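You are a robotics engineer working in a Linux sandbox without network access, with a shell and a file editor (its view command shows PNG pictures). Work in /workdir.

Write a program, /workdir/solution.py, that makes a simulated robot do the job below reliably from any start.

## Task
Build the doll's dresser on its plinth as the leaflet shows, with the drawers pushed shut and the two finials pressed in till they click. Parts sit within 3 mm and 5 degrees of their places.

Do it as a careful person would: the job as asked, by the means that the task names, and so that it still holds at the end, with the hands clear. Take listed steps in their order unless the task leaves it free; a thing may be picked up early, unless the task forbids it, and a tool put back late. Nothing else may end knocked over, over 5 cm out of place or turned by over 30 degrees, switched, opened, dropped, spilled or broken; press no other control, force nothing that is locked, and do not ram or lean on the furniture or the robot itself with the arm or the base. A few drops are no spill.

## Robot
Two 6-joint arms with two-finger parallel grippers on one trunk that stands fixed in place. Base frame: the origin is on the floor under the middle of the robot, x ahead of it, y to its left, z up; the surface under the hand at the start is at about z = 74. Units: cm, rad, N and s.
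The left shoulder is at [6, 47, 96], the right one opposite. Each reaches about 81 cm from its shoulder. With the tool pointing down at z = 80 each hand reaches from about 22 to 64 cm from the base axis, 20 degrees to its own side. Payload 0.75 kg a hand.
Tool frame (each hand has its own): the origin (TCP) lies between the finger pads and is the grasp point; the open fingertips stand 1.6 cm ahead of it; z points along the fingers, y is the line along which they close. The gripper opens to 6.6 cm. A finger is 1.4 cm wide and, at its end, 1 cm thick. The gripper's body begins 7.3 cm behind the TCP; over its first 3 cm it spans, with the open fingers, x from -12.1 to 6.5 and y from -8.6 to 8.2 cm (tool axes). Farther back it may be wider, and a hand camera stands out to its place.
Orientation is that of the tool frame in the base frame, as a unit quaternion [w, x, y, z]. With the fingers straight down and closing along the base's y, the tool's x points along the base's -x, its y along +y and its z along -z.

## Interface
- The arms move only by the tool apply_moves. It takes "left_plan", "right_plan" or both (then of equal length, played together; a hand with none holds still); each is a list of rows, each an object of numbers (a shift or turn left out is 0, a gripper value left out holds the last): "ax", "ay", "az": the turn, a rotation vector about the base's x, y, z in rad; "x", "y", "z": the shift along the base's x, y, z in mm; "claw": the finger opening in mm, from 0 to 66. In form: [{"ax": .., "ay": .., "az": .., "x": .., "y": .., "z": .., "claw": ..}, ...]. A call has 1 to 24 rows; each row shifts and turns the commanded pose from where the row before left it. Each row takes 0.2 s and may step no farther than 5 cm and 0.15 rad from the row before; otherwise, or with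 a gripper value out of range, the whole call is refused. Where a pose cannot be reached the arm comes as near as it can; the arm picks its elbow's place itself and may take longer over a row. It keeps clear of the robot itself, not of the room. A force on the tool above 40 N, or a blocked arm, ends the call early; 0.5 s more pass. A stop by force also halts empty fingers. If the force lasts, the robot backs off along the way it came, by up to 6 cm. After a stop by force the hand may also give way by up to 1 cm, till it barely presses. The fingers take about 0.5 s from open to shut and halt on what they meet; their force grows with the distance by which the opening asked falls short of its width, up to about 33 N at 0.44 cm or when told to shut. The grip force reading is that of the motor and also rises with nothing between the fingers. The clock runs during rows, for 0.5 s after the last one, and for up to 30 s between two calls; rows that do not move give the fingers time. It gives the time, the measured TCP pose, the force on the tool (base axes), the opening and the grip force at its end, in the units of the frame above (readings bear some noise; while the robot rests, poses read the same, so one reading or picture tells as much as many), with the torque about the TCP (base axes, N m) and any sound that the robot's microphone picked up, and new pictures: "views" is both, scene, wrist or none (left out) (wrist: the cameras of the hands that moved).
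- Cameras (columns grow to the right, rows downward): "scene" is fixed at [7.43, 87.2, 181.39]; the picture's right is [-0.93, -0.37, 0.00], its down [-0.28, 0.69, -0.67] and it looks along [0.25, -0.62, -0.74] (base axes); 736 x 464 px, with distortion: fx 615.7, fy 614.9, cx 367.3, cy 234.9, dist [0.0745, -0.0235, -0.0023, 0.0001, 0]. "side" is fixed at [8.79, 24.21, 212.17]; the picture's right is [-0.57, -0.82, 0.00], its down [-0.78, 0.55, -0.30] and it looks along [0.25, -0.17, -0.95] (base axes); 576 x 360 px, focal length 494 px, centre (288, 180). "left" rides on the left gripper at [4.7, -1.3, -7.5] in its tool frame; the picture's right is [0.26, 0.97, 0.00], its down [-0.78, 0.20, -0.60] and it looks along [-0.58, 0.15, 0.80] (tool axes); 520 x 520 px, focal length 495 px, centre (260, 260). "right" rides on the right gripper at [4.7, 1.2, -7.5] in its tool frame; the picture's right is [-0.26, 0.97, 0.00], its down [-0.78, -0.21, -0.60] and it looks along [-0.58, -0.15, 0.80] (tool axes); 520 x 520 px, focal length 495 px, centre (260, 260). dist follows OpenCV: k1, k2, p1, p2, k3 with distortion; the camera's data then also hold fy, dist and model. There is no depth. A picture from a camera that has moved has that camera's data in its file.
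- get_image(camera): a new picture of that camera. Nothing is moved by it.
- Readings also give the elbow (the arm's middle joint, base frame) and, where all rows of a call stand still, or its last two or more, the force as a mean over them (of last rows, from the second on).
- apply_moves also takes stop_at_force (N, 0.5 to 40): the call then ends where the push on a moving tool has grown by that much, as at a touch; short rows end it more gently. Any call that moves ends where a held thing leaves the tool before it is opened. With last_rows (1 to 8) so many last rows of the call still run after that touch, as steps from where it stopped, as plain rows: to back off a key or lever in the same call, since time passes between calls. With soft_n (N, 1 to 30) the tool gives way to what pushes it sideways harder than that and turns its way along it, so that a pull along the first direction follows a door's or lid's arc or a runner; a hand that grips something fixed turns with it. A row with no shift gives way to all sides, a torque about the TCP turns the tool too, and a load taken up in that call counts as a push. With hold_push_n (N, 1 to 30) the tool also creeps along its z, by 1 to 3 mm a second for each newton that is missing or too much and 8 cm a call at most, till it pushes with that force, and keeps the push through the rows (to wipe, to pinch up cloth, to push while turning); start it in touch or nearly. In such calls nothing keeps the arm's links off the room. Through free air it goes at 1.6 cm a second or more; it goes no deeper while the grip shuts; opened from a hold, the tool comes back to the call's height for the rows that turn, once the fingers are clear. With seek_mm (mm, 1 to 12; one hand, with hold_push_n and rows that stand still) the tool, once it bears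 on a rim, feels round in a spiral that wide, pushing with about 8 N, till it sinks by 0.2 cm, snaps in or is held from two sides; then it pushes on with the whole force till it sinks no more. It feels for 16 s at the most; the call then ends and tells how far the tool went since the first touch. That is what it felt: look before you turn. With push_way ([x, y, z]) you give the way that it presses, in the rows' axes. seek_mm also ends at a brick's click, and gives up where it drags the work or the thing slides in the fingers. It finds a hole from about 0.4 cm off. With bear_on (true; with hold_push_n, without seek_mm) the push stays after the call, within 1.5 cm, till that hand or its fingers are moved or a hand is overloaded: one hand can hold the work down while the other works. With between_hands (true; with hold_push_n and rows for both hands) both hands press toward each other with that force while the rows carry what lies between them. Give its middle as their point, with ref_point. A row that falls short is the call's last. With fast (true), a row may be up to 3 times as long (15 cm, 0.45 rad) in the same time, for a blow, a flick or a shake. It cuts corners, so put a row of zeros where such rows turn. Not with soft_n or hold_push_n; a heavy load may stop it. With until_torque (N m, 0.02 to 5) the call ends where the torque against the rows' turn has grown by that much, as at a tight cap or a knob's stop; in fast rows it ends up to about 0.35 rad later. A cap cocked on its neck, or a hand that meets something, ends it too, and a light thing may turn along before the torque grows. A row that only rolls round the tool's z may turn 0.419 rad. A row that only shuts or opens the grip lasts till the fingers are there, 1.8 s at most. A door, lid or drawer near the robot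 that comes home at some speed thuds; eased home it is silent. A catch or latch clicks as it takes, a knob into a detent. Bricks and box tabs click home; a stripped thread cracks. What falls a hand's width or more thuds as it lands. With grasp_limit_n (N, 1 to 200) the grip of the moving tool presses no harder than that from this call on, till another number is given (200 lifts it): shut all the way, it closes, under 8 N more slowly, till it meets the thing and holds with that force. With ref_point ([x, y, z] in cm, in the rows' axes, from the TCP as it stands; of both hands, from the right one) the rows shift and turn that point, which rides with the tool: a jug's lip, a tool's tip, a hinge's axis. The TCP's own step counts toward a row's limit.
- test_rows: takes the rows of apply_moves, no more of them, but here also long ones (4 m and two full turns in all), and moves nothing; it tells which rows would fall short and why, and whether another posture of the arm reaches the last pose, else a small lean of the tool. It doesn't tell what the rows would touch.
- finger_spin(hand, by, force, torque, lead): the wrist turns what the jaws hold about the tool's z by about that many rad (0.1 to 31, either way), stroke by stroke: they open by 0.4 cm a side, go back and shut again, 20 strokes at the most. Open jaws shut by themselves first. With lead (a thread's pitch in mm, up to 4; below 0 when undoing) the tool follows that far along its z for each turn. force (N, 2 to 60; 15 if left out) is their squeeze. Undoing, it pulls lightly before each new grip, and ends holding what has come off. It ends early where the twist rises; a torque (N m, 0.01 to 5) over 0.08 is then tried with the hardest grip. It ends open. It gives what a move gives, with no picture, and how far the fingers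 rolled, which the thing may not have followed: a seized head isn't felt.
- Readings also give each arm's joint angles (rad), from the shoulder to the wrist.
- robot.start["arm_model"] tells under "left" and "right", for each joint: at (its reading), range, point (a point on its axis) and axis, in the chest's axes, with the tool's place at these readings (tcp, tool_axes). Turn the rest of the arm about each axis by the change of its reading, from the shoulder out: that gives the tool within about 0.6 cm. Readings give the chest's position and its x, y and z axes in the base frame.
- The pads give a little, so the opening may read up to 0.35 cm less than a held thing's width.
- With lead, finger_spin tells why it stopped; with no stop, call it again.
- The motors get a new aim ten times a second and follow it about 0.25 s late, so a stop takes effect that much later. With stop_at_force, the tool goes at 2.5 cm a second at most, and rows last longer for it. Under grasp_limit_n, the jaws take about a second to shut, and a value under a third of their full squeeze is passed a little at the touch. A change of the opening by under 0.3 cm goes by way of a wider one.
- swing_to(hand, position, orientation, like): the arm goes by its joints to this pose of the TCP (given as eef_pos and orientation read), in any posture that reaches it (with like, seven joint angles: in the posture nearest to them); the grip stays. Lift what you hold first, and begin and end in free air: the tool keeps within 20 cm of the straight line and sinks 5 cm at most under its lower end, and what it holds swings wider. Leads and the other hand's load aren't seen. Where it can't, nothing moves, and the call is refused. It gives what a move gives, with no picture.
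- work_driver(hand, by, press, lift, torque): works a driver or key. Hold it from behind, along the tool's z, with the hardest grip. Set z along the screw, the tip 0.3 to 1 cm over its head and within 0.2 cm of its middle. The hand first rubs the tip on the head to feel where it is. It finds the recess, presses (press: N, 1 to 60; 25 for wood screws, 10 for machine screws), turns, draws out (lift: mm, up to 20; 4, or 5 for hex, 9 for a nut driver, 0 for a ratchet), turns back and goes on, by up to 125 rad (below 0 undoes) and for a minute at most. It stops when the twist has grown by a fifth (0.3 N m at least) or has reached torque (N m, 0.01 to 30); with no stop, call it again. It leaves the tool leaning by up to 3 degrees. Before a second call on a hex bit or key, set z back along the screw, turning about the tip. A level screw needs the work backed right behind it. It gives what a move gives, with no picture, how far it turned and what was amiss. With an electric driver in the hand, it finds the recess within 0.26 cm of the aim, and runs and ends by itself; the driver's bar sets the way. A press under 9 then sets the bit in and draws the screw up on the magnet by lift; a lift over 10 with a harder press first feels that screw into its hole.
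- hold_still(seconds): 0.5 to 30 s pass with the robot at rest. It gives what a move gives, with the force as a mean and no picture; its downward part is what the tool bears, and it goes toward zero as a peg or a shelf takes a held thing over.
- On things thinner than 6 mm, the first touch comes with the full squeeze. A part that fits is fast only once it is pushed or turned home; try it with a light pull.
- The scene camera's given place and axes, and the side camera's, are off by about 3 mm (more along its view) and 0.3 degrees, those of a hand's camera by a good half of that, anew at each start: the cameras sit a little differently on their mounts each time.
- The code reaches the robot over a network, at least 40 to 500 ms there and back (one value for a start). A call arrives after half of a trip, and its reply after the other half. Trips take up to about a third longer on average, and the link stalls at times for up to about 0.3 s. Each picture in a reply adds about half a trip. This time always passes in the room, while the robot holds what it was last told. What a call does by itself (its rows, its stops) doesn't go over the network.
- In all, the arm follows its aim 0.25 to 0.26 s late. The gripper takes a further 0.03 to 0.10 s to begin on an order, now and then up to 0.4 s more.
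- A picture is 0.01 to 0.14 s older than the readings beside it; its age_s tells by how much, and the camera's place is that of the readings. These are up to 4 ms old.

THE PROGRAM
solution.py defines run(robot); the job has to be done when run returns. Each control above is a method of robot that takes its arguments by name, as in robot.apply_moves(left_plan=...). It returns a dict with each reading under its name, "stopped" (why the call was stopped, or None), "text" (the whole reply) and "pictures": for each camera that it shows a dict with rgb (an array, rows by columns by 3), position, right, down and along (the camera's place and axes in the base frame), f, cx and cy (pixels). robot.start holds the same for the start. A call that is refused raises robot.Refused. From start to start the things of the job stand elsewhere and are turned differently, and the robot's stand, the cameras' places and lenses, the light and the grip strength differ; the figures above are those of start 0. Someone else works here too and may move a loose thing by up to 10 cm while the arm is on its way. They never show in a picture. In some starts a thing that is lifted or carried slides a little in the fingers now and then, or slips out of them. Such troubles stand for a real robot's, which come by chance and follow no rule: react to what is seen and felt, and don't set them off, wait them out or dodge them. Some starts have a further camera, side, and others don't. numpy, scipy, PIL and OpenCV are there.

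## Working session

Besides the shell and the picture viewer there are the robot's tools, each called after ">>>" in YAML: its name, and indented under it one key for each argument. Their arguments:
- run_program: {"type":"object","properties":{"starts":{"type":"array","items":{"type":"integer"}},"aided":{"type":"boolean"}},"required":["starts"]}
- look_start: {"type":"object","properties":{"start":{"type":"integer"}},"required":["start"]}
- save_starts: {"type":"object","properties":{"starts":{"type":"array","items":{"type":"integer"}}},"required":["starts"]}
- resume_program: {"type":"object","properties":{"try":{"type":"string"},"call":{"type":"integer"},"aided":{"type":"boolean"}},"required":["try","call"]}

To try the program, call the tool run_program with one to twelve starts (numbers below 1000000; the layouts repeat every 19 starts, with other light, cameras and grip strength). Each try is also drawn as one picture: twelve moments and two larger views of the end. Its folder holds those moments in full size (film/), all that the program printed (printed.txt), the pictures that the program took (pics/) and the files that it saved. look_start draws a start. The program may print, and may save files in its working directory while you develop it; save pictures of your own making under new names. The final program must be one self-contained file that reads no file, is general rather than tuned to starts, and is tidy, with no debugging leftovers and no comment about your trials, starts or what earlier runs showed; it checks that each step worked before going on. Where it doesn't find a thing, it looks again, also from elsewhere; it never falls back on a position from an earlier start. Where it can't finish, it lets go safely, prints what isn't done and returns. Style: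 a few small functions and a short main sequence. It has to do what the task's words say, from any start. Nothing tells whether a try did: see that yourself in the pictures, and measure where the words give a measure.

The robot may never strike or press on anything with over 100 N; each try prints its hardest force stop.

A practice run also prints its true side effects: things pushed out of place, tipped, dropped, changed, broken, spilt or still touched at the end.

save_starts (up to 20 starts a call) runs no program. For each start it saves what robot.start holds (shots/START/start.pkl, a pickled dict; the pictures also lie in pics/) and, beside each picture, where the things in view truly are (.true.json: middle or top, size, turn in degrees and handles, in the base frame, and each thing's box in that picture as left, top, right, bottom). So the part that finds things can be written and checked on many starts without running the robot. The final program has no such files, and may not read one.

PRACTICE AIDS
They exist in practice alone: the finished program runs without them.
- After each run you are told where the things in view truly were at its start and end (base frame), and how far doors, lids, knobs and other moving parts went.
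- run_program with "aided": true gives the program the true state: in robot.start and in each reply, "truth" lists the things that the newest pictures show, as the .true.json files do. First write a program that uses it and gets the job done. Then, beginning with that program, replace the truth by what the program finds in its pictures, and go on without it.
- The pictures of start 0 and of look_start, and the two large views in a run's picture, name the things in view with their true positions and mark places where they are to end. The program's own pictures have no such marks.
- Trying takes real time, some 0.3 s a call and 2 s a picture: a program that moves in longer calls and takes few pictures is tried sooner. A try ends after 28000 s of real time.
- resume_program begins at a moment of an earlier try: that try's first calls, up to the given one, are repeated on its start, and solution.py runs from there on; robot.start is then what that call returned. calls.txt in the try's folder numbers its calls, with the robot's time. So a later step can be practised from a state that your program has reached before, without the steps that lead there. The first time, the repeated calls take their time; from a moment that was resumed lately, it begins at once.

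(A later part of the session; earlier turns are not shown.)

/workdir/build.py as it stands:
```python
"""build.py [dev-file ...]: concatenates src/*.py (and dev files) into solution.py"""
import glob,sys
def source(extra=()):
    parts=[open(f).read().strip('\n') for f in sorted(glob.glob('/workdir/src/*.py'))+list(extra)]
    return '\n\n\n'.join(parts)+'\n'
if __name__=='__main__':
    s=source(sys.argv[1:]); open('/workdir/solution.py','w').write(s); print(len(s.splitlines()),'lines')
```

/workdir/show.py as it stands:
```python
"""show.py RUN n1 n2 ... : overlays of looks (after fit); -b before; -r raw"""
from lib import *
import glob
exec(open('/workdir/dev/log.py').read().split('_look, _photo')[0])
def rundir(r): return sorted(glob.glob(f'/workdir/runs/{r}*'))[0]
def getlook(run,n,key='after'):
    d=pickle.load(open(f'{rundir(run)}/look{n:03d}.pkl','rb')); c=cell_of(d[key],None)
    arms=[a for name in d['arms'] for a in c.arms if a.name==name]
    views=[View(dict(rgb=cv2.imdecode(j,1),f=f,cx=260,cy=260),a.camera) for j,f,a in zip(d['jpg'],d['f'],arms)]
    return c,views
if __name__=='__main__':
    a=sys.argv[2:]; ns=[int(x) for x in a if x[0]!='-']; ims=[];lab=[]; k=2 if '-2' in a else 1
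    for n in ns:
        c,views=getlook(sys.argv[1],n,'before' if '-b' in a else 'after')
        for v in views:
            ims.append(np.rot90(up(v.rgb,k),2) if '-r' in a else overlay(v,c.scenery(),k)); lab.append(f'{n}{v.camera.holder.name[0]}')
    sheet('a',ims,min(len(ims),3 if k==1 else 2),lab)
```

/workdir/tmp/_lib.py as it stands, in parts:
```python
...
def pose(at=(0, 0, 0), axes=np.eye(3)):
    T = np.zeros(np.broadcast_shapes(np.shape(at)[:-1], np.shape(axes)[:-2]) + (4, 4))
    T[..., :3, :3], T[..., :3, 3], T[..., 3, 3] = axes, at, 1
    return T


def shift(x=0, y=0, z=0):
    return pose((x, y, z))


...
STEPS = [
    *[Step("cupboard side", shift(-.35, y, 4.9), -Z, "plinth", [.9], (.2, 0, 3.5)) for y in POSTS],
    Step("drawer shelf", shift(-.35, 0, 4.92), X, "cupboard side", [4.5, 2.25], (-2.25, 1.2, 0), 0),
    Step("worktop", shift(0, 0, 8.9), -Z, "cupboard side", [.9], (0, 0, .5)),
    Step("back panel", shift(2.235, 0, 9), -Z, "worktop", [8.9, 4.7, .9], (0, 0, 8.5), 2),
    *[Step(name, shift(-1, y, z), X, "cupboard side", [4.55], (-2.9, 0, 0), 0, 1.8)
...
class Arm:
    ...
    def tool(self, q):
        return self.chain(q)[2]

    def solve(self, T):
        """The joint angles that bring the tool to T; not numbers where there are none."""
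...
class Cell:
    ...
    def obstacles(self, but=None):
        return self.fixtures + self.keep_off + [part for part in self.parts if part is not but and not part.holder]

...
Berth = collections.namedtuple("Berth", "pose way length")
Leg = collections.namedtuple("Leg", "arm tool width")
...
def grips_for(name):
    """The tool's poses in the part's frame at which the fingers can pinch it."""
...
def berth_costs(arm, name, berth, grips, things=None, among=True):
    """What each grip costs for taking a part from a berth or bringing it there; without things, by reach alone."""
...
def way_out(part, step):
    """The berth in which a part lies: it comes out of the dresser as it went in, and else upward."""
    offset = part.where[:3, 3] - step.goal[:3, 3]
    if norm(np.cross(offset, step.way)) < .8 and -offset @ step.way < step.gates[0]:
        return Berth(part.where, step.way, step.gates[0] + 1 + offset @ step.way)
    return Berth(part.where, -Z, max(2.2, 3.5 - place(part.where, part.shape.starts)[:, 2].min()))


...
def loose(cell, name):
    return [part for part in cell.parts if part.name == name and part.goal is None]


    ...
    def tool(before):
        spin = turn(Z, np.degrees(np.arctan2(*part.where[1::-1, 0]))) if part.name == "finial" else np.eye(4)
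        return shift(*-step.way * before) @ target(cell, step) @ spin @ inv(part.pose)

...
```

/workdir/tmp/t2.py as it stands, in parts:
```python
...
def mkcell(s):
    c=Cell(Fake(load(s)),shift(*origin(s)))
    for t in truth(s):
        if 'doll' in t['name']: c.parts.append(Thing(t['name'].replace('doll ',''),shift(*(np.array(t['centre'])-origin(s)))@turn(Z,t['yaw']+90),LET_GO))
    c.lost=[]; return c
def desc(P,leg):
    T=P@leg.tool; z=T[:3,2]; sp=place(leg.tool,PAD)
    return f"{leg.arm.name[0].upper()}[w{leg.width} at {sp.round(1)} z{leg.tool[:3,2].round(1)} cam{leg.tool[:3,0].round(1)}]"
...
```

```bash
cd /workdir && python3 build.py dev/log.py && cat > tmp/t7.py <<'EOF'
import sys; sys.path.insert(0,'/workdir'); sys.path.insert(0,'/workdir/tmp')
from t2 import *
def upto(s,n):
    c=mkcell(s)
    for step in STEPS[:n]:
        p=loose(c,step.name)[0]; p.pose=p.goal=p.home=step.goal
    return c
if __name__=='__main__':
  c=upto(int(sys.argv[1]),int(sys.argv[2])); step=STEPS[int(sys.argv[2])]
  p=loose(c,step.name)[0]; grips=grips_for(p.name); things=c.obstacles(but=p)
  goal = Berth(shift(*-step.way * step.short) @ step.goal, step.way, step.gates[0] + 1.2 - step.short)
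  for arm in c.arms:
    for nm,b in (('goal',goal),('pick',way_out(p,step))):
        r=berth_costs(arm,p.name,b,grips); k=berth_costs(arm,p.name,b,grips,things)
        print(arm.name,nm,len(r),np.isfinite(r).sum(),np.isfinite(k).sum())
        for i in np.argsort(k)[:4]:
            if np.isfinite(k[i]): print('    ',round(k[i],2),desc(p.where,Leg(arm,grips.tool[i],grips.width[i])),arm.solve(b.pose@grips.tool[i]))
EOF
python3 tmp/t7.py 0 12; python3 tmp/t7.py 0 3
```

```text
1681 lines
left goal 822 198 0
left pick 822 131 59
     0.03 L[w2.4 at [0.  5.  0.3] z[ 0.  -0.5 -0.9] cam[ 0.  -0.9  0.5]] [0.94 0.83 1.29 0.51 0.65 2.16]
     0.03 L[w2.4 at [0.  5.  0.3] z[ 0.  -0.5 -0.9] cam[ 0.   0.9 -0.5]] [ 0.95  0.84  1.26  0.49  0.66 -0.96]
     0.04 L[w2.4 at [0. 5. 0.] z[ 0.  -0.5 -0.9] cam[ 0.  -0.9  0.5]] [0.94 0.84 1.29 0.51 0.64 2.15]
     0.05 L[w2.4 at [0. 5. 0.] z[ 0.  -0.5 -0.9] cam[ 0.   0.9 -0.5]] [ 0.95  0.85  1.26  0.5   0.66 -0.96]
right goal 822 74 0
right pick 822 291 156
     0.01 R[w2.4 at [0. 5. 0.] z[ 0. -0. -1.] cam[ 0. -1.  0.]] [ 0.94  0.78  1.29 -0.    1.07 -0.63]
     0.01 R[w2.4 at [ 0. -5.  0.] z[ 0. -0. -1.] cam[ 0.  1. -0.]] [ 0.79  0.55  1.73 -0.    0.86  2.36]
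     0.01 R[w2.4 at [0. 5. 0.] z[ 0. -0. -1.] cam[ 0.  1. -0.]] [ 0.93  0.76  1.33 -0.    1.05  2.5 ]
     0.01 R[w2.4 at [ 0. -5.  0.] z[ 0. -0. -1.] cam[ 0. -1.  0.]] [ 0.8   0.56  1.71 -0.    0.87 -0.77]
left goal 1148 255 9
     0.18 L[w4.5 at [0.  1.5 0.3] z[ 0.  -0.3 -0.9] cam[ 0.   0.9 -0.3]] [ 0.58  0.94  0.87  0.32  1.15 -1.1 ]
     0.2 L[w4.5 at [0.  1.5 0. ] z[ 0.  -0.3 -0.9] cam[ 0.   0.9 -0.3]] [ 0.58  0.94  0.87  0.32  1.15 -1.1 ]
     0.36 L[w4.5 at [0.  3.  0.3] z[ 0.  -0.2 -1. ] cam[ 0.   1.  -0.2]] [ 0.61  1.    0.73  0.15  1.32 -0.99]
     0.39 L[w4.5 at [0. 3. 0.] z[ 0.  -0.2 -1. ] cam[ 0.   1.  -0.2]] [ 0.61  1.    0.74  0.15  1.31 -0.99]
left pick 1148 0 0
right goal 1148 14 0
right pick 1148 313 176
     0.02 R[w4.5 at [ 0.  -4.5  0. ] z[ 0.   0.3 -0.9] cam[0.  0.9 0.3]] [0.5  0.77 1.35 0.4  0.88 1.83]
     0.02 R[w4.5 at [ 0.  -1.5  0.3] z[ 0.   0.5 -0.9] cam[0.  0.9 0.5]] [0.49 0.8  1.36 0.64 0.83 1.66]
     0.02 R[w4.5 at [ 0.  -1.5  0.3] z[ 0.   0.5 -0.9] cam[ 0.  -0.9 -0.5]] [ 0.5   0.8   1.35  0.63  0.83 -1.46]
     0.02 R[w4.5 at [ 0.  -4.5  0.3] z[ 0.   0.5 -0.9] cam[0.  0.9 0.5]] [0.44 0.76 1.44 0.67 0.82 1.58]
```

>>> run_program:
  starts: [0,2,4,7]
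  aided: true

```text
start 0: the program ran to its end; ended at 0 s after 0 calls; force stops 0; side effects: none; picture: runs/008_start0/film.png
truly, at the start (base frame, cm): cupboard side middle [37.7, 20.0, 81.1], turned -90.0 degrees; cupboard side middle [37.7, 24.7, 81.1], turned -90.0 degrees; cupboard side middle [37.7, 29.4, 81.1], turned -90.0 degrees; drawer shelf middle [50.5, -10.7, 77.6], turned -90.0 degrees; dresser worktop middle [59.2, -10.7, 77.8], turned -90.0 degrees; back panel middle [60.8, 33.0, 85.0], turned -90.0 degrees; red doll drawer middle [44.5, 11.7, 78.0], turned -108.0 degrees; red doll drawer middle [46.3, 29.0, 78.0], turned -63.0 degrees; blue doll drawer middle [45.5, -23.3, 78.0], turned -90.0 degrees; blue doll drawer middle [36.5, -23.3, 78.0], turned -90.0 degrees; rack side middle [37.4, 34.5, 81.6], turned -90.0 degrees; rack side middle [37.4, 39.0, 81.6], turned -90.0 degrees; plate shelf middle [36.5, -10.7, 77.6], turned -90.0 degrees; plate shelf middle [54.9, 29.0, 77.6], turned -90.0 degrees; cornice middle [43.0, -10.7, 77.8], turned -90.0 degrees; finial middle [54.5, -23.3, 78.3], turned -90.0 degrees
truly, at the end (base frame, cm): cupboard side middle [37.7, 20.0, 81.1], turned -90.0 degrees; cupboard side middle [37.7, 24.7, 81.1], turned -90.0 degrees; cupboard side middle [37.7, 29.4, 81.1], turned -90.0 degrees; drawer shelf middle [50.5, -10.7, 77.6], turned -90.0 degrees; dresser worktop middle [59.2, -10.7, 77.8], turned -90.0 degrees; back panel middle [60.8, 33.0, 85.0], turned -90.0 degrees; red doll drawer middle [44.5, 11.7, 78.0], turned -108.0 degrees; red doll drawer middle [46.3, 29.0, 78.0], turned -63.0 degrees; blue doll drawer middle [45.5, -23.3, 78.0], turned -90.0 degrees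; blue doll drawer middle [36.5, -23.3, 78.0], turned -90.0 degrees; rack side middle [37.4, 34.5, 81.6], turned -90.0 degrees; rack side middle [37.4, 39.0, 81.6], turned -90.0 degrees; plate shelf middle [36.5, -10.7, 77.6], turned -90.0 degrees; plate shelf middle [54.9, 29.0, 77.6], turned -90.0 degrees; cornice middle [43.0, -10.7, 77.8], turned -90.0 degrees; finial middle [54.5, -23.3, 78.3], turned -90.0 degrees
Traceback (most recent call last):
ValueError: not enough values to unpack (expected 2, got 0)

During handling of the above exception, another exception occurred:

Traceback (most recent call last):
  File "solution.py", line 1677, in run
    globals().get('dev_run', _run)(Spy(robot))
    ~~~~~~~~~~~~~~~~~~~~~~~~~~~~~~^^^^^^^^^^^^
  File "solution.py", line 1507, in run
    cell = Cell(robot, find_kit(robot.start["pictures"]["scene"]))
  File "solution.py", line 796, in __init__
    self.arms = [Arm(robot, name, kit) for name in ("left", "right")]
                 ~~~^^^^^^^^^^^^^^^^^^
  File "solution.py", line 355, in __init__
    self.base = inv(kit) @ shift(*start["chest position"]) @ shift(6, -47 * self.sign)
                ~~~^^^^^
numpy.linalg.LinAlgError: 0-dimensional array given. Array must be at least two-dimensional

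[0 0s] real 5 cpu 5

start 2: the program ran to its end; ended at 0 s after 0 calls; force stops 0; side effects: none; picture: runs/008_start2/film.png
truly, at the start (base frame, cm): cupboard side middle [32.7, 15.0, 81.1], turned -90.0 degrees; cupboard side middle [32.7, 19.7, 81.1], turned -90.0 degrees; cupboard side middle [32.7, 24.4, 81.1], turned -90.0 degrees; drawer shelf middle [45.5, -15.7, 77.6], turned -90.0 degrees; dresser worktop middle [54.2, -15.7, 77.8], turned -90.0 degrees; back panel middle [55.8, 28.0, 85.0], turned -90.0 degrees; red doll drawer middle [37.1, 7.7, 78.0], turned 8.0 degrees; red doll drawer middle [39.8, 31.4, 78.0], turned 120.0 degrees; blue doll drawer middle [43.9, -27.6, 78.0], turned -105.0 degrees; blue doll drawer middle [30.6, -27.6, 78.0], turned 75.0 degrees; rack side middle [32.4, 29.5, 81.6], turned -90.0 degrees; rack side middle [32.4, 34.0, 81.6], turned -90.0 degrees; plate shelf middle [31.5, -15.7, 77.6], turned -90.0 degrees; plate shelf middle [49.9, 24.0, 77.6], turned -90.0 degrees; cornice middle [38.0, -15.7, 77.8], turned -90.0 degrees; finial middle [49.5, -28.3, 78.3], turned -90.0 degrees
truly, at the end (base frame, cm): cupboard side middle [32.7, 15.0, 81.1], turned -90.0 degrees; cupboard side middle [32.7, 19.7, 81.1], turned -90.0 degrees; cupboard side middle [32.7, 24.4, 81.1], turned -90.0 degrees; drawer shelf middle [45.5, -15.7, 77.6], turned -90.0 degrees; dresser worktop middle [54.2, -15.7, 77.8], turned -90.0 degrees; back panel middle [55.8, 28.0, 85.0], turned -90.0 degrees; red doll drawer middle [37.1, 7.7, 78.0], turned 8.0 degrees; red doll drawer middle [39.8, 31.4, 78.0], turned 120.0 degrees; blue doll drawer middle [43.9, -27.6, 78.0], turned -105.0 degrees; blue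 doll drawer middle [30.6, -27.6, 78.0], turned 75.0 degrees; rack side middle [32.4, 29.5, 81.6], turned -90.0 degrees; rack side middle [32.4, 34.0, 81.6], turned -90.0 degrees; plate shelf middle [31.5, -15.7, 77.6], turned -90.0 degrees; plate shelf middle [49.9, 24.0, 77.6], turned -90.0 degrees; cornice middle [38.0, -15.7, 77.8], turned -90.0 degrees; finial middle [49.5, -28.3, 78.3], turned -90.0 degrees
Traceback (most recent call last):
ValueError: not enough values to unpack (expected 2, got 0)

During handling of the above exception, another exception occurred:

Traceback (most recent call last):
  File "solution.py", line 1677, in run
    globals().get('dev_run', _run)(Spy(robot))
    ~~~~~~~~~~~~~~~~~~~~~~~~~~~~~~^^^^^^^^^^^^
  File "solution.py", line 1507, in run
    cell = Cell(robot, find_kit(robot.start["pictures"]["scene"]))
  File "solution.py", line 796, in __init__
    self.arms = [Arm(robot, name, kit) for name in ("left", "right")]
                 ~~~^^^^^^^^^^^^^^^^^^
  File "solution.py", line 355, in __init__
    self.base = inv(kit) @ shift(*start["chest position"]) @ shift(6, -47 * self.sign)
                ~~~^^^^^
numpy.linalg.LinAlgError: 0-dimensional array given. Array must be at least two-dimensional

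[0 0s] real 5 cpu 5

start 4: the program ran to its end; ended at 0 s after 0 calls; force stops 0; side effects: none; picture: runs/008_start4/film.png
truly, at the start (base frame, cm): cupboard side middle [32.7, 30.0, 81.1], turned -90.0 degrees; cupboard side middle [32.7, 34.7, 81.1], turned -90.0 degrees; cupboard side middle [32.7, 39.4, 81.1], turned -90.0 degrees; drawer shelf middle [45.5, -0.7, 77.6], turned -90.0 degrees; dresser worktop middle [54.2, -0.7, 77.8], turned -90.0 degrees; back panel middle [55.8, 43.0, 85.0], turned -90.0 degrees; red doll drawer middle [32.1, 20.6, 78.0], turned 40.0 degrees; red doll drawer middle [39.6, 35.6, 78.0], turned 0.0 degrees; blue doll drawer middle [40.5, -13.3, 78.0], turned -90.0 degrees; blue doll drawer middle [31.5, -13.3, 78.0], turned -90.0 degrees; rack side middle [32.4, 44.5, 81.6], turned -90.0 degrees; rack side middle [32.4, 49.0, 81.6], turned -90.0 degrees; plate shelf middle [31.5, -0.7, 77.6], turned -90.0 degrees; plate shelf middle [49.9, 39.0, 77.6], turned -90.0 degrees; cornice middle [38.0, -0.7, 77.8], turned -90.0 degrees; finial middle [49.5, -13.3, 78.3], turned -90.0 degrees
truly, at the end (base frame, cm): cupboard side middle [32.7, 30.0, 81.1], turned -90.0 degrees; cupboard side middle [32.7, 34.7, 81.1], turned -90.0 degrees; cupboard side middle [32.7, 39.4, 81.1], turned -90.0 degrees; drawer shelf middle [45.5, -0.7, 77.6], turned -90.0 degrees; dresser worktop middle [54.2, -0.7, 77.8], turned -90.0 degrees; back panel middle [55.8, 43.0, 85.0], turned -90.0 degrees; red doll drawer middle [32.1, 20.6, 78.0], turned 40.0 degrees; red doll drawer middle [39.6, 35.6, 78.0], turned 0.0 degrees; blue doll drawer middle [40.5, -13.3, 78.0], turned -90.0 degrees; blue doll drawer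 middle [31.5, -13.3, 78.0], turned -90.0 degrees; rack side middle [32.4, 44.5, 81.6], turned -90.0 degrees; rack side middle [32.4, 49.0, 81.6], turned -90.0 degrees; plate shelf middle [31.5, -0.7, 77.6], turned -90.0 degrees; plate shelf middle [49.9, 39.0, 77.6], turned -90.0 degrees; cornice middle [38.0, -0.7, 77.8], turned -90.0 degrees; finial middle [49.5, -13.3, 78.3], turned -90.0 degrees
Traceback (most recent call last):
ValueError: not enough values to unpack (expected 2, got 0)

During handling of the above exception, another exception occurred:

Traceback (most recent call last):
  File "solution.py", line 1677, in run
    globals().get('dev_run', _run)(Spy(robot))
    ~~~~~~~~~~~~~~~~~~~~~~~~~~~~~~^^^^^^^^^^^^
  File "solution.py", line 1507, in run
    cell = Cell(robot, find_kit(robot.start["pictures"]["scene"]))
  File "solution.py", line 796, in __init__
    self.arms = [Arm(robot, name, kit) for name in ("left", "right")]
                 ~~~^^^^^^^^^^^^^^^^^^
  File "solution.py", line 355, in __init__
    self.base = inv(kit) @ shift(*start["chest position"]) @ shift(6, -47 * self.sign)
                ~~~^^^^^
numpy.linalg.LinAlgError: 0-dimensional array given. Array must be at least two-dimensional

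[0 0s] real 5 cpu 5

start 7: the program ran to its end; ended at 285 s after 154 calls; force stops 0; side effects: none; picture: runs/008_start7/film.png
truly, at the start (base frame, cm): cupboard side middle [37.7, 15.0, 81.1], turned -90.0 degrees; cupboard side middle [37.7, 19.7, 81.1], turned -90.0 degrees; cupboard side middle [37.7, 24.4, 81.1], turned -90.0 degrees; drawer shelf middle [50.5, -15.7, 77.6], turned -90.0 degrees; dresser worktop middle [59.2, -15.7, 77.8], turned -90.0 degrees; back panel middle [60.8, 28.0, 85.0], turned -90.0 degrees; red doll drawer middle [48.6, 18.9, 78.0], turned 0.0 degrees; red doll drawer middle [48.9, 32.5, 78.0], turned 174.0 degrees; blue doll drawer middle [45.5, -28.3, 78.0], turned -90.0 degrees; blue doll drawer middle [45.6, 4.0, 78.0], turned -92.0 degrees; rack side middle [37.4, 29.5, 81.6], turned -90.0 degrees; rack side middle [37.4, 34.0, 81.6], turned -90.0 degrees; plate shelf middle [36.5, -15.7, 77.6], turned -90.0 degrees; plate shelf middle [54.9, 24.0, 77.6], turned -90.0 degrees; cornice middle [43.0, -15.7, 77.8], turned -90.0 degrees; finial middle [54.5, -28.3, 78.3], turned -90.0 degrees
truly, at the end (base frame, cm): cupboard side middle [53.6, -3.7, 81.4], turned -89.0 degrees; cupboard side middle [53.6, 2.5, 81.4], turned -90.0 degrees; cupboard side middle [53.6, 8.7, 81.4], turned -90.0 degrees; drawer shelf middle [50.5, -15.7, 77.6], turned -90.0 degrees; dresser worktop middle [59.2, -15.7, 77.8], turned -90.0 degrees; back panel middle [60.8, 28.0, 85.0], turned -90.0 degrees; red doll drawer middle [48.6, 18.9, 78.0], turned 0.0 degrees; red doll drawer middle [48.9, 32.5, 78.0], turned 174.0 degrees; blue doll drawer middle [45.9, -26.8, 78.0], turned -91.0 degrees; blue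 doll drawer middle [45.6, 4.0, 78.0], turned -92.0 degrees; rack side middle [37.4, 29.5, 81.6], turned -90.0 degrees; rack side middle [37.4, 34.0, 81.6], turned -90.0 degrees; plate shelf middle [36.5, -15.7, 77.6], turned -90.0 degrees; plate shelf middle [54.9, 24.0, 77.6], turned -90.0 degrees; cornice middle [43.1, -15.7, 77.8], turned -90.0 degrees; finial middle [54.5, -28.3, 78.3], turned -90.0 degrees
1 +0.5 F [7.3, 3.6, -5.9] open 6.44/0.1 
[136 258s]        r move -0.2 -17.6 +14.8 miss -0.9 +2.3 -3.8|-0.1 +0.0 +0.5 F [9.9, 3.0, -7.2] open 6.44/0.0 
[136 258s] take drawer shelf at [ -3.55 -18.14   1.1 ] right w4.5 at [ 0.  -4.5  0.3] z[ 0.    0.77 -0.64] cam[0.  0.6 0.8]
[138 260s]  look26 r +0.2 -0.1 -0.0|+0.0 +0.1 -0.1 all 523/616
[138 260s]      drawer shelf 266/293 at [ -3.56 -18.14   1.1 ] [ 0.   0.  -0.2] changed -0.1 -0.0 -0.0|+0.1 -0.0 +0.0 true-est +0.6 -0.6 -0.0 yaw 0 tilt 0
[139 262s]        r move +1.4 +13.7 -10.1 miss -1.3 +1.8 -1.0|-0.3 +0.1 +0.1 F [-8.4, -2.6, 6.0] open 5.49/0.1 
[140 264s]        r move +1.3 +9.7 -8.6 miss -0.1 +1.8 +3.7|+0.3 +0.2 +0.1 F [-11.3, -4.2, 11.1] open 5.52/1.3 
[141 266s]        r move +0.1 -1.8 -3.7 miss +0.8 +2.3 +4.2|+0.6 +0.2 -0.3 F [1.0, 0.2, 10.0] open 5.5/1.0 
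[142 267s]        r move -0.8 -2.3 -4.2 miss +1.3 +2.3 +4.3|+0.6 +0.1 -0.4 F [2.0, 0.0, 10.1] open 5.5/0.9 
[142 267s]    MISHAP in take the fingers do not get round the drawer shelf
drawer shelf: the fingers do not get round the drawer shelf
[142 267s] recover 
[144 270s]        r move -0.2 -9.3 +7.6 miss -0.8 +0.2 -3.7|-0.1 +0.1 +0.4 F [9.3, 2.9, -7.6] open 6.5/0.0 
[145 272s]        r move -0.2 -17.7 +14.7 miss -1.1 +0.5 -3.8|-0.1 -0.0 +0.1 F [9.4, 3.1, -5.9] open 6.5/0.0 
[145 272s] take drawer shelf at [ -3.56 -18.14   1.1 ] right w4.5 at [ 0.  -4.5  0.3] z[ 0.    0.77 -0.64] cam[0.  0.6 0.8]
[147 274s]  look27 r -0.1 -0.1 -0.1|-0.0 +0.1 -0.1 all 542/642
[147 274s]      drawer shelf 261/287 at [ -3.55 -18.13   1.1 ] [-0.1  0.1 -0.3] changed +0.1 +0.0 +0.0|-0.1 +0.1 -0.1 true-est +0.5 -0.7 -0.0 yaw 0 tilt 0
[148 276s]        r move +0.3 +15.7 -11.2 miss -1.0 +1.4 -0.2|-0.1 -0.1 +0.0 F [-10.1, -2.7, 6.1] open 5.52/0.6 
[149 278s]        r move +1.0 +10.1 -9.4 miss +0.0 +0.9 +3.9|+0.2 -0.1 -0.2 F [-9.9, -3.6, 11.1] open 5.53/1.1 
[150 279s]        r move -0.0 -0.9 -3.9 miss +0.5 +1.2 +4.5|+0.3 -0.2 -0.1 F [-10.3, -2.5, 10.9] open 5.53/0.9 
[151 280s]        r move -0.5 -1.2 -4.5 miss +0.8 +1.7 +4.4|+0.4 -0.1 -0.1 F [-9.5, -2.3, 12.4] open 5.53/0.5 
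[151 280s]    MISHAP in take the fingers do not get round the drawer shelf
drawer shelf: the fingers do not get round the drawer shelf
[151 280s] recover 
[153 284s]        r move -0.2 -9.2 +7.6 miss -0.9 +0.7 -4.1|-0.2 +0.2 +0.5 F [9.9, 2.9, -7.2] open 6.51/0.0 
[154 286s]        r move -0.1 -17.7 +14.7 miss +0.2 +0.3 -4.1|-0.0 -0.1 +0.4 F [10.1, 1.7, -6.9] open 6.51/0.1 
[154 286s] real 563 cpu 75
```

```bash
cd /workdir && cut -c1-200 runs/008_start7/printed.txt | sed -n 1,150p
```

```text
[0 0s] look_down_on -7 22
[3 6s]  look1 l +7.0 -9.5 -3.1|+1.6 +0.4 -1.4 all 1204/1546
[3 6s] look_down_on -7 -24
[6 41s]  look2 r +7.1 -10.9 -6.2|-0.2 +1.3 +1.2 all 1343/1496
[6 41s] === STEP 0 cupboard side
[6 41s] take cupboard side at [-16.35  12.5    4.6 ] left w0.6 at [-1.4  0.   2.6] z[ 0.87  0.   -0.5 ] cam[-0.5  0.  -0.9]
[9 50s]  look3 l +4.6 +1.4 +2.1|+0.2 -0.8 +0.6 all 699/916
[9 50s]      cupboard side 156/185 at [-16.34  12.51   4.6 ] [ 0.2 -0.1  0. ] changed +0.1 +0.1 -0.0|+0.2 -0.1 +0.0 true-est +0.4 -0.1 +0.0 yaw 0 tilt 0
[10 53s]        l move +13.6 -2.0 -10.8 miss -0.2 +0.3 -0.0|-0.0 -0.1 +0.2 F [-3.1, 5.2, 2.8] open 1.57/0.0 
[11 55s]        l move +13.2 -0.3 -7.4 miss -0.2 -0.4 -0.4|+0.2 -0.0 -0.0 F [-2.0, 5.0, 3.6] open 1.57/0.1 
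[13 60s]        l move +0.0 -0.0 +33.0 miss +0.1 +0.2 +1.1|-0.3 -0.1 +0.2 F [1.8, -3.7, -5.9] open 0.52/33.3 
[13 60s] fit_in cupboard side to [-0.35 -6.2   4.9 ]
[18 71s]  look4 l -0.2 -0.3 +0.4|+0.2 -0.2 -0.2 r -1.2 -0.4 +2.3|+0.2 +0.1 +0.1 all 1387/1625
[18 71s]      cupboard side 210/324 togo 2.32 off +1.1 +0.5 +23.2|-0.1 -0.5 +0.2 changed -0.5 +0.3 +0.6|-0.1 -0.4 +0.0 true-est -0.5 -0.5 +0.8 yaw 0 tilt 0
[19 74s]        l move -0.8 -0.5 -9.5 miss +0.0 -0.3 +1.8|-0.5 +0.0 -0.1 F [0.0, 1.4, 3.5] open 0.52/33.4 
[20 76s]        l move -0.0 +0.3 -1.8 miss +0.3 +0.2 +2.0|-0.3 +0.1 +0.1 F [-9.4, 16.9, 2.2] open 0.52/33.1 
[21 77s]        l move -0.3 -0.2 -2.0 miss +0.8 -0.1 +1.7|-0.1 -0.2 -0.1 F [-2.9, 6.9, 3.2] open 0.52/33.3 
[22 78s]        l move -0.8 +0.1 -11.2 miss +0.2 -1.1 +2.9|-0.8 +0.3 +0.2 F [-8.2, 14.5, 6.0] open 0.52/32.9 push 1.5
[24 78s]  look5 l +0.1 -0.2 +1.7|-0.2 -0.2 +0.1 r -1.0 -0.4 -1.0|-0.1 +0.2 +0.1 all 1237/1452
[24 78s]      cupboard side 220/320 togo 0.85 off +0.4 -1.7 +8.5|-1.0 +0.1 +0.3 changed -0.1 +0.1 +0.3|-0.0 -0.1 -0.0 true-est -0.9 -1.3 +0.5 yaw 0 tilt 2
[25 81s]        l move +0.0 -0.0 +6.5 miss -0.4 +1.1 -2.7|+0.5 +0.4 +0.2 F [1.4, -2.4, -5.7] open 0.52/33.6 
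[27 81s]  look6 l -0.3 -0.0 -0.7|-0.0 +0.1 +0.0 r -0.3 -0.2 -0.3|-0.0 +0.1 +0.1 all 1278/1485
[27 81s]      cupboard side 204/309 togo 1.11 off -0.3 -0.2 +11.1|-0.5 +0.8 +0.5 changed +0.0 +0.0 +0.4|+0.0 +0.2 +0.0 true-est -0.2 -0.8 +0.8 yaw 0 tilt 2
[28 84s]        l move -0.2 +0.1 +2.1 miss +0.8 +0.9 -1.2|+0.1 +0.2 +0.2 F [10.5, -18.1, -6.7] open 0.52/32.9 
[29 85s]        l move -0.8 -0.9 +1.2 miss +0.7 +1.0 -2.1|+0.1 +0.2 +0.2 F [10.6, -18.5, -5.6] open 0.52/33.5 
[30 86s]        l move -0.7 -1.0 +2.1 miss +0.7 +0.9 -0.6|+0.1 +0.1 +0.1 F [10.2, -18.0, -5.1] open 0.52/32.9 
[31 88s]        l move -0.7 -0.9 -8.9 miss +0.5 -0.4 +4.5|-0.5 +0.1 +0.3 F [-8.5, 14.9, 6.7] open 0.52/32.9 push 1.5
[33 88s]  look7 l -0.1 -0.1 +0.1|-0.1 +0.0 +0.0 r -0.6 -0.1 -0.6|-0.1 +0.1 +0.1 all 1221/1450
[33 88s]      cupboard side 209/317 togo 0.85 off +0.4 -0.6 +8.4|-0.6 +0.3 +0.3 changed -0.0 +0.1 +0.3|-0.0 +0.1 +0.1 true-est -1.0 -1.4 +0.6 yaw 0 tilt 1
[34 90s]        l move +0.0 +0.0 +6.6 miss -0.4 +1.0 -3.0|+0.5 +0.4 +0.2 F [-0.4, -0.5, -5.9] open 0.52/33.4 
[36 90s]  look8 l -0.2 -0.1 +0.0|-0.0 +0.0 -0.0 r -0.1 -0.1 -0.2|-0.0 +0.0 +0.0 all 1278/1487
[36 90s]      cupboard side 198/307 togo 1.18 off -0.2 +0.7 +11.8|-0.1 +0.7 +0.5 changed +0.0 -0.0 +0.1|-0.0 +0.0 +0.0 true-est -1.3 -0.7 +0.2 yaw 0 tilt 1
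[37 93s]        l move -0.2 -0.5 +1.4 miss +0.4 -0.1 -0.5|+0.1 +0.2 -0.2 F [10.7, -19.0, -5.4] open 0.52/32.7 
[38 94s]        l move -0.4 +0.1 -9.0 miss -0.2 +1.8 -5.4|+0.3 +0.7 +0.2 F [-1.1, 2.8, 3.4] open 0.53/32.8 push 1.5
[40 94s]  look9 l +0.4 -0.1 +0.8|-0.1 -0.0 -0.0 r -0.2 -0.0 -0.3|-0.0 +0.0 +0.0 all 1190/1415
[40 94s]      cupboard side 181/284 togo -0.06 off +0.7 +1.5 -0.6|-0.1 -0.3 +0.0 changed -0.5 -0.2 +0.2|+0.3 -1.0 -0.2 true-est -0.8 -0.7 +0.5 yaw 0 tilt 0
[41 97s]        l move -0.6 -1.6 +0.7 miss +0.9 +1.0 +0.1|-1.0 +1.1 +0.5 F [-5.4, 11.5, 7.1] open 0.53/33.3 push 3.0
[43 97s]  look10 l +0.0 +0.2 -0.6|-0.0 +0.1 +0.0 r -0.1 +0.0 -0.2|-0.0 +0.0 +0.0 all 1287/1509
[43 97s]      cupboard side 187/295 togo -0.05 off +0.4 +1.1 -0.5|-0.6 +0.1 +0.6 changed -0.6 +0.3 -0.1|-0.3 -1.1 +0.3 true-est -0.6 -0.3 +0.4 yaw 1 tilt 0
[43 97s] let_go 
[45 102s]        l move -10.1 +0.0 +6.4 miss +0.5 -0.1 -0.9|+0.3 +0.2 -0.2 F [11.0, -17.9, -5.7] open 1.64/0.1 
[46 103s]        l move -19.4 +0.1 +12.4 miss +0.3 +0.3 -1.5|+0.2 -0.2 -0.1 F [9.0, -16.1, -5.1] open 1.64/0.1 
[46 103s] seat 
[48 103s]  look11 l +0.8 -0.5 +0.3|-0.2 -0.1 -0.2 r -0.3 -0.0 -0.3|-0.0 +0.0 +0.0 all 1561/1788
[48 103s]      cupboard side 296/401 togo -0.03 off +0.2 +0.5 -0.3|-0.1 -0.2 +0.6 changed -0.3 -0.5 +0.2|+0.5 -0.3 -0.0 true-est -0.3 -0.8 +0.2 yaw 1 tilt 0
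[48 103s] === STEP 1 cupboard side
[48 103s] take cupboard side at [-16.35  17.2    4.6 ] left w0.6 at [0.  0.  2.6] z[ 0.64  0.   -0.77] cam[0.8 0.  0.6]
[51 116s]  look12 l +0.1 +1.9 -0.2|+0.2 +0.2 +0.4 all 564/778
[51 116s]      cupboard side 241/328 at [-16.35  17.2    4.61] [-0.2 -0.1  0.1] changed +0.0 +0.0 +0.1|-0.2 -0.1 +0.1 true-est -0.5 -0.0 -0.1 yaw 0 tilt 0
[52 118s]        l move +12.3 -1.0 -15.3 miss +0.9 +0.1 -0.2|+0.4 +0.1 -0.2 F [-3.7, 4.0, 2.8] open 1.64/0.1 
[53 120s]        l move +8.8 -0.1 -11.3 miss +1.3 +0.7 +0.2|+0.4 +0.0 -0.2 F [-3.7, 5.4, 3.7] open 1.64/0.1 
[54 121s]        l move -1.3 -0.7 -0.2 miss +0.8 -1.3 +0.7|-0.1 -0.2 -0.2 F [2.6, -4.0, -2.1] open 1.64/0.1 
[55 122s]        l move -0.8 +1.3 -0.7 miss -0.2 -0.3 -0.2|+0.1 +0.1 -0.2 F [1.3, -3.2, -3.4] open 1.64/0.1 
[57 127s]        l move +0.0 -0.0 +33.0 miss -0.1 -0.1 -0.2|-0.1 -0.0 +0.0 F [-1.0, -0.3, -5.9] open 0.59/33.3 
[57 127s] fit_in cupboard side to [-0.35  0.    4.9 ]
[61 136s]  look13 l +1.0 -2.0 +1.1|-0.2 -0.0 -0.1 r +2.3 +3.4 +5.4|+1.1 -0.3 +0.5 all 1922/2294
[61 136s]      cupboard side 271/329 togo 2.36 off +1.7 -1.4 +23.6|-0.2 -0.1 +0.2 changed +0.6 +0.1 -0.5|+0.0 +0.1 -0.0 true-est -0.1 +0.0 -0.6 yaw 0 tilt 0
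[62 139s]        l move -1.7 +1.3 -10.0 miss +0.5 +0.4 -0.1|+0.2 +0.0 -0.0 F [2.3, -3.1, 2.5] open 0.59/33.3 
[63 141s]        l move -0.5 -0.4 -9.4 miss +0.0 -0.2 -0.4|-0.1 +0.1 -0.0 F [-5.3, 7.3, 3.4] open 0.59/32.5 push 1.5
[65 141s]  look14 l -0.4 +0.8 -0.5|+0.2 +0.1 +0.1 r +0.8 +0.0 +0.5|+0.0 -0.1 -0.0 all 1989/2402
[65 141s]      cupboard side 256/313 togo 0.32 off -0.4 +0.5 +3.2|-0.3 +0.1 +0.1 changed +0.2 +0.2 -0.1|-0.2 +0.1 -0.3 true-est +0.1 +0.1 -0.3 yaw 0 tilt 0
[66 144s]        l move +0.3 -0.6 -3.3 miss +0.2 +0.4 -0.5|-0.5 +0.5 +0.4 F [-7.5, 12.0, 3.7] open 0.59/33.1 push 3.0
[68 144s]  look15 l -0.1 -0.3 +0.6|-0.0 -0.0 -0.0 r +0.4 +0.1 +0.1|+0.0 -0.0 -0.0 all 1977/2361
[68 144s]      cupboard side 256/315 togo 0.01 off -0.1 +0.2 +0.1|-0.5 +0.3 +0.4 changed +0.1 -0.0 +0.0|+0.1 +0.1 +0.1 true-est -0.3 -0.4 -0.0 yaw 0 tilt 0
[68 144s] let_go 
[70 149s]        l move -7.6 -0.1 +9.3 miss +0.6 -0.1 +0.5|+0.3 +0.0 +0.0 F [11.7, -13.6, -4.2] open 1.55/0.1 
[71 150s]        l move -14.5 -0.2 +17.9 miss +0.4 -0.3 +0.3|-0.1 -0.1 -0.1 F [10.7, -13.9, -3.2] open 1.55/0.1 
[71 150s] seat 
[73 150s]  look16 l -0.4 +0.5 -0.0|-0.0 +0.1 +0.0 r +0.8 +0.1 +0.0|+0.0 -0.1 -0.1 all 2217/2709
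[73 150s]      cupboard side 429/489 togo 0.01 off +0.2 +0.2 +0.1|-0.2 -0.1 +0.2 changed -0.1 -0.2 +0.2|+0.3 -0.4 -0.2 true-est -0.2 -0.2 -0.2 yaw 0 tilt 0
[73 150s] === STEP 2 cupboard side
[73 150s] take cupboard side at [-16.35  21.9    4.6 ] left w0.6 at [0.  0.  2.6] z[ 0.34  0.   -0.94] cam[0.9 0.  0.3]
[76 160s]  look17 l -0.2 -0.2 -0.5|+0.1 -0.1 -0.1 all 474/693
[76 160s]      cupboard side 213/233 at [-16.36  21.89   4.6 ] [0.1 0.3 0. ] changed -0.1 -0.1 +0.0|+0.1 +0.3 +0.0 true-est -0.4 +0.1 -0.0 yaw 0 tilt 0
[77 162s]        l move +6.7 +0.1 -18.4 miss -0.3 +0.3 -0.1|+0.3 -0.0 -0.5 F [-3.9, 2.9, 1.3] open 1.57/0.0 
[78 164s]        l move +5.4 -0.3 -14.0 miss +0.6 +0.7 -0.3|+0.2 -0.0 -0.3 F [-3.5, 3.6, 2.5] open 1.57/0.1 
[80 169s]        l move +0.0 -0.0 +33.0 miss +0.1 -0.7 -0.6|-0.1 +0.2 +0.3 F [-0.1, -0.5, -5.5] open 0.57/33.6 
[80 169s] fit_in cupboard side to [-0.35  6.2   4.9 ]
[84 176s]  look18 l +0.7 -0.5 +0.3|+0.1 -0.2 -0.2 r -2.6 -0.4 -0.9|-0.0 +0.4 +0.2 all 1828/2300
[84 176s]      cupboard side 253/349 togo 2.33 off +1.3 -1.0 +23.3|-0.2 -0.1 +0.0 changed -0.2 +0.2 -1.1|-0.2 -0.1 -0.2 true-est +0.4 -0.3 -0.3 yaw 0 tilt 0
[85 179s]        l move -1.3 +0.8 -9.8 miss +0.7 +0.3 -0.3|-0.1 -0.0 -0.2 F [-0.5, 1.3, 2.6] open 0.57/33.0 
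[86 181s]        l move -0.7 -0.3 -9.2 miss +0.3 -0.0 -2.7|-0.0 +0.1 -0.2 F [3.7, -2.4, 3.3] open 0.57/33.2 push 1.5
[88 181s]  look19 l -0.6 +0.1 -0.2|+0.0 +0.2 -0.0 r +0.2 +0.4 +0.5|+0.1 -0.1 +0.0 all 1767/2231
[88 181s]      cupboard side 242/317 togo 0.10 off -0.3 +0.1 +1.0|+0.0 +0.3 -0.2 changed -0.1 -0.0 +0.1|+0.0 -0.0 +0.1 true-est +0.2 -0.3 +0.0 yaw 0 tilt 0
[89 183s]        l move +0.2 -0.1 -1.1 miss -0.5 +0.2 -0.7|-0.2 +0.3 +0.0 F [4.7, -2.9, 3.2] open 0.57/33.5 push 3.0
[91 183s]  look20 l +0.2 -0.1 +0.2|-0.0 +0.0 -0.0 r +0.1 +0.3 +0.1|+0.0 -0.0 +0.0 all 1764/2189
[91 183s]      cupboard side 240/312 togo -0.03 off -0.3 -0.0 -0.3|-0.2 +0.4 -0.0 changed +0.1 -0.0 -0.2|-0.0 -0.1 +0.0 true-est +0.4 -0.1 +0.3 yaw 0 tilt 0
[91 183s] let_go 
[93 188s]        l move -4.0 -0.0 +11.3 miss +0.3 -0.6 -0.6|+0.1 +0.0 -0.0 F [13.4, -12.9, -3.8] open 1.59/0.1 
[94 190s]        l move -7.7 -0.1 +21.7 miss -0.8 -0.8 -1.5|+0.2 +0.1 -0.1 F [13.0, -12.0, -3.1] open 1.59/0.0 
[94 190s] seat 
[96 190s]  look21 l +1.0 +0.3 +1.1|-0.0 -0.2 +0.1 r +0.2 +0.4 +0.1|+0.0 -0.0 -0.0 all 1994/2475
[96 190s]      cupboard side 299/360 togo 0.02 off -0.4 -0.2 +0.2|+0.1 +0.5 +0.1 changed +0.3 -0.4 +0.4|+0.3 +0.1 +0.1 true-est +0.1 +0.3 -0.1 yaw 0 tilt 0
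[96 190s] === STEP 3 drawer shelf
[96 190s] take drawer shelf at [ -3.5 -18.2   1.1] right w4.5 at [ 0.  -4.5  0.3] z[ 0.    0.77 -0.64] cam[0.  0.6 0.8]
[99 200s]  look22 r +0.9 -1.1 -0.7|-0.3 +0.1 -0.1 all 524/619
[99 200s]      drawer shelf 256/282 at [ -3.57 -18.16   1.1 ] [-0.  -0.1 -0.1] changed -0.7 +0.4 +0.0|-0.0 -0.1 -0.1 true-est -0.3 -0.4 -0.0 yaw 0 tilt 0
[100 202s]        r move -2.1 +16.5 -11.9 miss +0.9 +0.2 +3.0|+0.1 -0.2 +0.1 F [-10.2, -2.5, 6.0] open 5.53/0.4 
[101 204s]        r move -0.9 +1.3 -4.3 miss +0.9 +3.0 +3.7|+0.6 -0.1 -0.2 F [-4.4, -1.9, 6.0] open 5.5/0.0 
[102 205s]        r move -0.9 -3.0 -3.7 miss +0.2 +2.4 +3.0|+0.4 +0.1 -0.2 F [-6.9, 0.1, 8.4] open 5.48/0.3 
[103 207s]        r move -0.2 +7.6 -11.3 miss +1.7 +2.3 +6.2|+0.8 -0.2 -0.2 F [-8.8, -2.6, 10.8] open 5.53/0.5 
[104 208s]        r move -1.7 -2.3 -6.2 miss +2.5 +2.3 +6.5|+0.7 -0.2 -0.3 F [-4.4, 0.4, 10.8] open 5.49/0.1 
[105 209s]        r move -2.5 -2.3 -6.5 miss +2.0 +2.3 +5.6|+0.7 -0.2 -0.2 F [1.9, 1.3, 10.5] open 5.52/0.1 
[105 209s]    MISHAP in take the fingers do not get round the drawer shelf
drawer shelf: the fingers do not get round the drawer shelf
[105 209s] recover 
[107 213s]        r move -0.1 -9.3 +7.6 miss -0.2 -0.8 -3.4|-0.3 +0.0 +0.5 F [9.2, 4.3, -7.6] open 6.53/0.0 
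[108 215s]        r move -0.1 -17.8 +14.6 miss -0.3 -1.0 -3.6|-0.2 -0.1 +0.3 F [10.2, 3.0, -7.0] open 6.53/0.0 
[108 215s] take drawer shelf at [ -3.57 -18.16   1.1 ] right w4.5 at [ 0.  -4.5  0.3] z[ 0.    0.77 -0.64] cam[0.  0.6 0.8]
[110 217s]  look23 r -0.3 +0.3 -0.6|-0.1 +0.2 -0.0 all 527/618
[110 217s]      drawer shelf 263/287 at [ -3.57 -18.14   1.1 ] [-0.  -0.  -0.1] changed +0.0 +0.1 +0.0|-0.0 +0.1 -0.0 true-est -0.3 -0.6 -0.0 yaw 0 tilt 0
[111 219s]        r move +0.5 +16.6 -9.7 miss -0.3 -1.8 -2.0|-0.3 -0.0 +0.2 F [-8.5, -3.6, 5.1] open 5.47/0.0 
[112 220s]        r move +0.3 +3.4 +0.7 miss -0.0 -1.8 -0.0|-0.3 +0.0 +0.2 F [-8.8, -2.8, 2.5] open 5.47/0.0 
[113 222s]        r move +0.0 +11.8 -8.4 miss +3.3 -7.4 +4.8|+0.1 +0.0 -0.5 F [-11.9, -8.1, 12.6] open 5.56/2.0 
[114 224s]        r move -3.3 +7.4 -4.8 miss +4.3 -6.8 +5.1|+0.4 -0.0 -0.8 F [-9.7, -5.9, 12.0] open 5.55/1.3 
[115 225s]        r move -4.3 +6.8 -5.1 miss +4.3 -5.7 +5.5|+0.5 -0.0 -0.8 F [-8.2, -6.8, 13.4] open 5.55/1.9 
[115 225s]    MISHAP in take the fingers do not get round the drawer shelf
drawer shelf: the fingers do not get round the drawer shelf
[115 225s] recover 
[117 228s]        r move -0.3 -9.3 +7.6 miss -1.2 +2.1 -3.5|-0.1 +0.0 +0.7 F [9.4, 3.6, -6.6] open 6.5/0.1 
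[118 230s]        r move -0.3 -17.7 +14.7 miss -0.7 +2.5 -4.3|-0.1 +0.0 +0.6 F [9.5, 2.3, -7.0] open 6.57/0.1 
[118 230s] take drawer shelf at [ -3.57 -18.14   1.1 ] right w4.5 at [ 0.  -4.5  0.3] z[ 0.    0.77 -0.64] cam[0.  0.6 0.8]
[120 232s]  look24 r -0.3 -0.3 -0.2|-0.1 +0.2 +0.0 all 522/619
[120 232s]      drawer shelf 261/282 at [ -3.57 -18.14   1.1 ] [-0.  -0.  -0.1] changed -0.0 +0.0 -0.0|+0.0 -0.0 -0.0 true-est -0.3 -0.6 -0.0 yaw 0 tilt 0
[121 235s]        r move +1.1 +15.0 -9.7 miss -1.4 -0.2 -2.3|-0.4 +0.3 -0.1 F [-8.6, -3.3, 4.9] open 5.53/0.0 
[122 237s]        r move +1.4 +11.6 -7.4 miss +2.6 -4.4 +4.2|+0.2 -0.0 -0.5 F [-12.8, -7.4, 11.7] open 5.61/2.3 
[123 238s]        r move -2.6 +4.4 -4.2 miss +2.8 -3.4 +3.4|+0.2 -0.0 -0.7 F [-4.5, -4.9, 9.1] open 5.59/1.2 
[124 239s]        r move -2.8 +3.4 -3.4 miss +3.5 -3.1 +4.3|+0.3 -0.2 -0.6 F [-10.0, -4.9, 11.5] open 5.57/0.7 
[124 239s]    MISHAP in take the fingers do not get round the drawer shelf
drawer shelf: the fingers do not get round the drawer shelf
[124 239s] recover 
[126 242s]        r move -0.2 -9.3 +7.6 miss -1.4 +2.4 -3.2|-0.2 +0.2 +0.4 F [10.5, 2.6, -7.9] open 6.54/0.0 
[127 244s]        r move -0.2 -17.7 +14.7 miss -1.0 +2.4 -3.5|-0.1 -0.1 +0.5 F [8.4, 2.9, -7.6] open 6.54/0.1 
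[127 244s] take drawer shelf at [ -3.57 -18.14   1.1 ] right w4.5 at [ 0.  -4.5  0.3] z[ 0.    0.77 -0.64] cam[0.  0.6 0.8]
[129 246s]  look25 r +0.0 +0.5 +0.3|+0.0 +0.0 +0.0 all 533/637
[129 246s]      drawer shelf 254/283 at [ -3.55 -18.14   1.1 ] [-0.1  0.1 -0.2] changed +0.2 +0.0 +0.0|-0.1 +0.1 -0.1 true-est +0.5 -0.6 -0.0 yaw 0 tilt 0
[130 248s]        r move +0.6 +15.6 -10.4 miss -0.7 +0.6 -1.4|-0.3 -0.1 +0.5 F [-9.6, -3.2, 5.0] open 5.44/0.0 
[131 250s]        r move +0.7 +10.8 -8.2 miss +0.6 -0.0 +4.2|+0.1 -0.2 +0.4 F [-11.6, -5.7, 11.2] open 5.48/1.3 
[132 252s]        r move -0.6 +0.0 -4.2 miss +1.6 +0.5 +4.5|+0.4 -0.1 -0.2 F [2.1, -1.3, 8.9] open 5.49/1.1 
[133 253s]        r move -1.6 -0.5 -4.5 miss +2.2 +0.5 +4.5|+0.4 -0.2 -0.4 F [-0.2, -2.3, 11.0] open 5.46/0.3 
[133 253s]    MISHAP in take the fingers do not get round the drawer shelf
drawer shelf: the fingers do not get round the drawer shelf
[133 253s] recover 
[135 256s]        r move -0.2 -9.2 +7.7 miss -1.3 +1.4 -3.9|-0.2 +0.1 +0.5 F [7.3, 3.6, -5.9] open 6.44/0.1 
[136 258s]        r move -0.2 -17.6 +14.8 miss -0.9 +2.3 -3.8|-0.1 +0.0 +0.5 F [9.9, 3.0, -7.2] open 6.44/0.0 
[136 258s] take drawer shelf at [ -3.55 -18.14   1.1 ] right w4.5 at [ 0.  -4.5  0.3] z[ 0.    0.77 -0.64] cam[0.  0.6 0.8]
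[138 260s]  look26 r +0.2 -0.1 -0.0|+0.0 +0.1 -0.1 all 523/616
[138 260s]      drawer shelf 266/293 at [ -3.56 -18.14   1.1 ] [ 0.   0.  -0.2] changed -0.1 -0.0 -0.0|+0.1 -0.0 +0.0 true-est +0.6 -0.6 -0.0 yaw 0 tilt 0
[139 262s]        r move +1.4 +13.7 -10.1 miss -1.3 +1.8 -1.0|-0.3 +0.1 +0.1 F [-8.4, -2.6, 6.0] open 5.49/0.1 
[140 264s]        r move +1.3 +9.7 -8.6 miss -0.1 +1.8 +3.7|+0.3 +0.2 +0.1 F [-11.3, -4.2, 11.1] open 5.52/1.3 
```

```bash
cd /workdir && python3 show.py 008_start7 1 2 3 22 23 24
```

```text
(no output)
```

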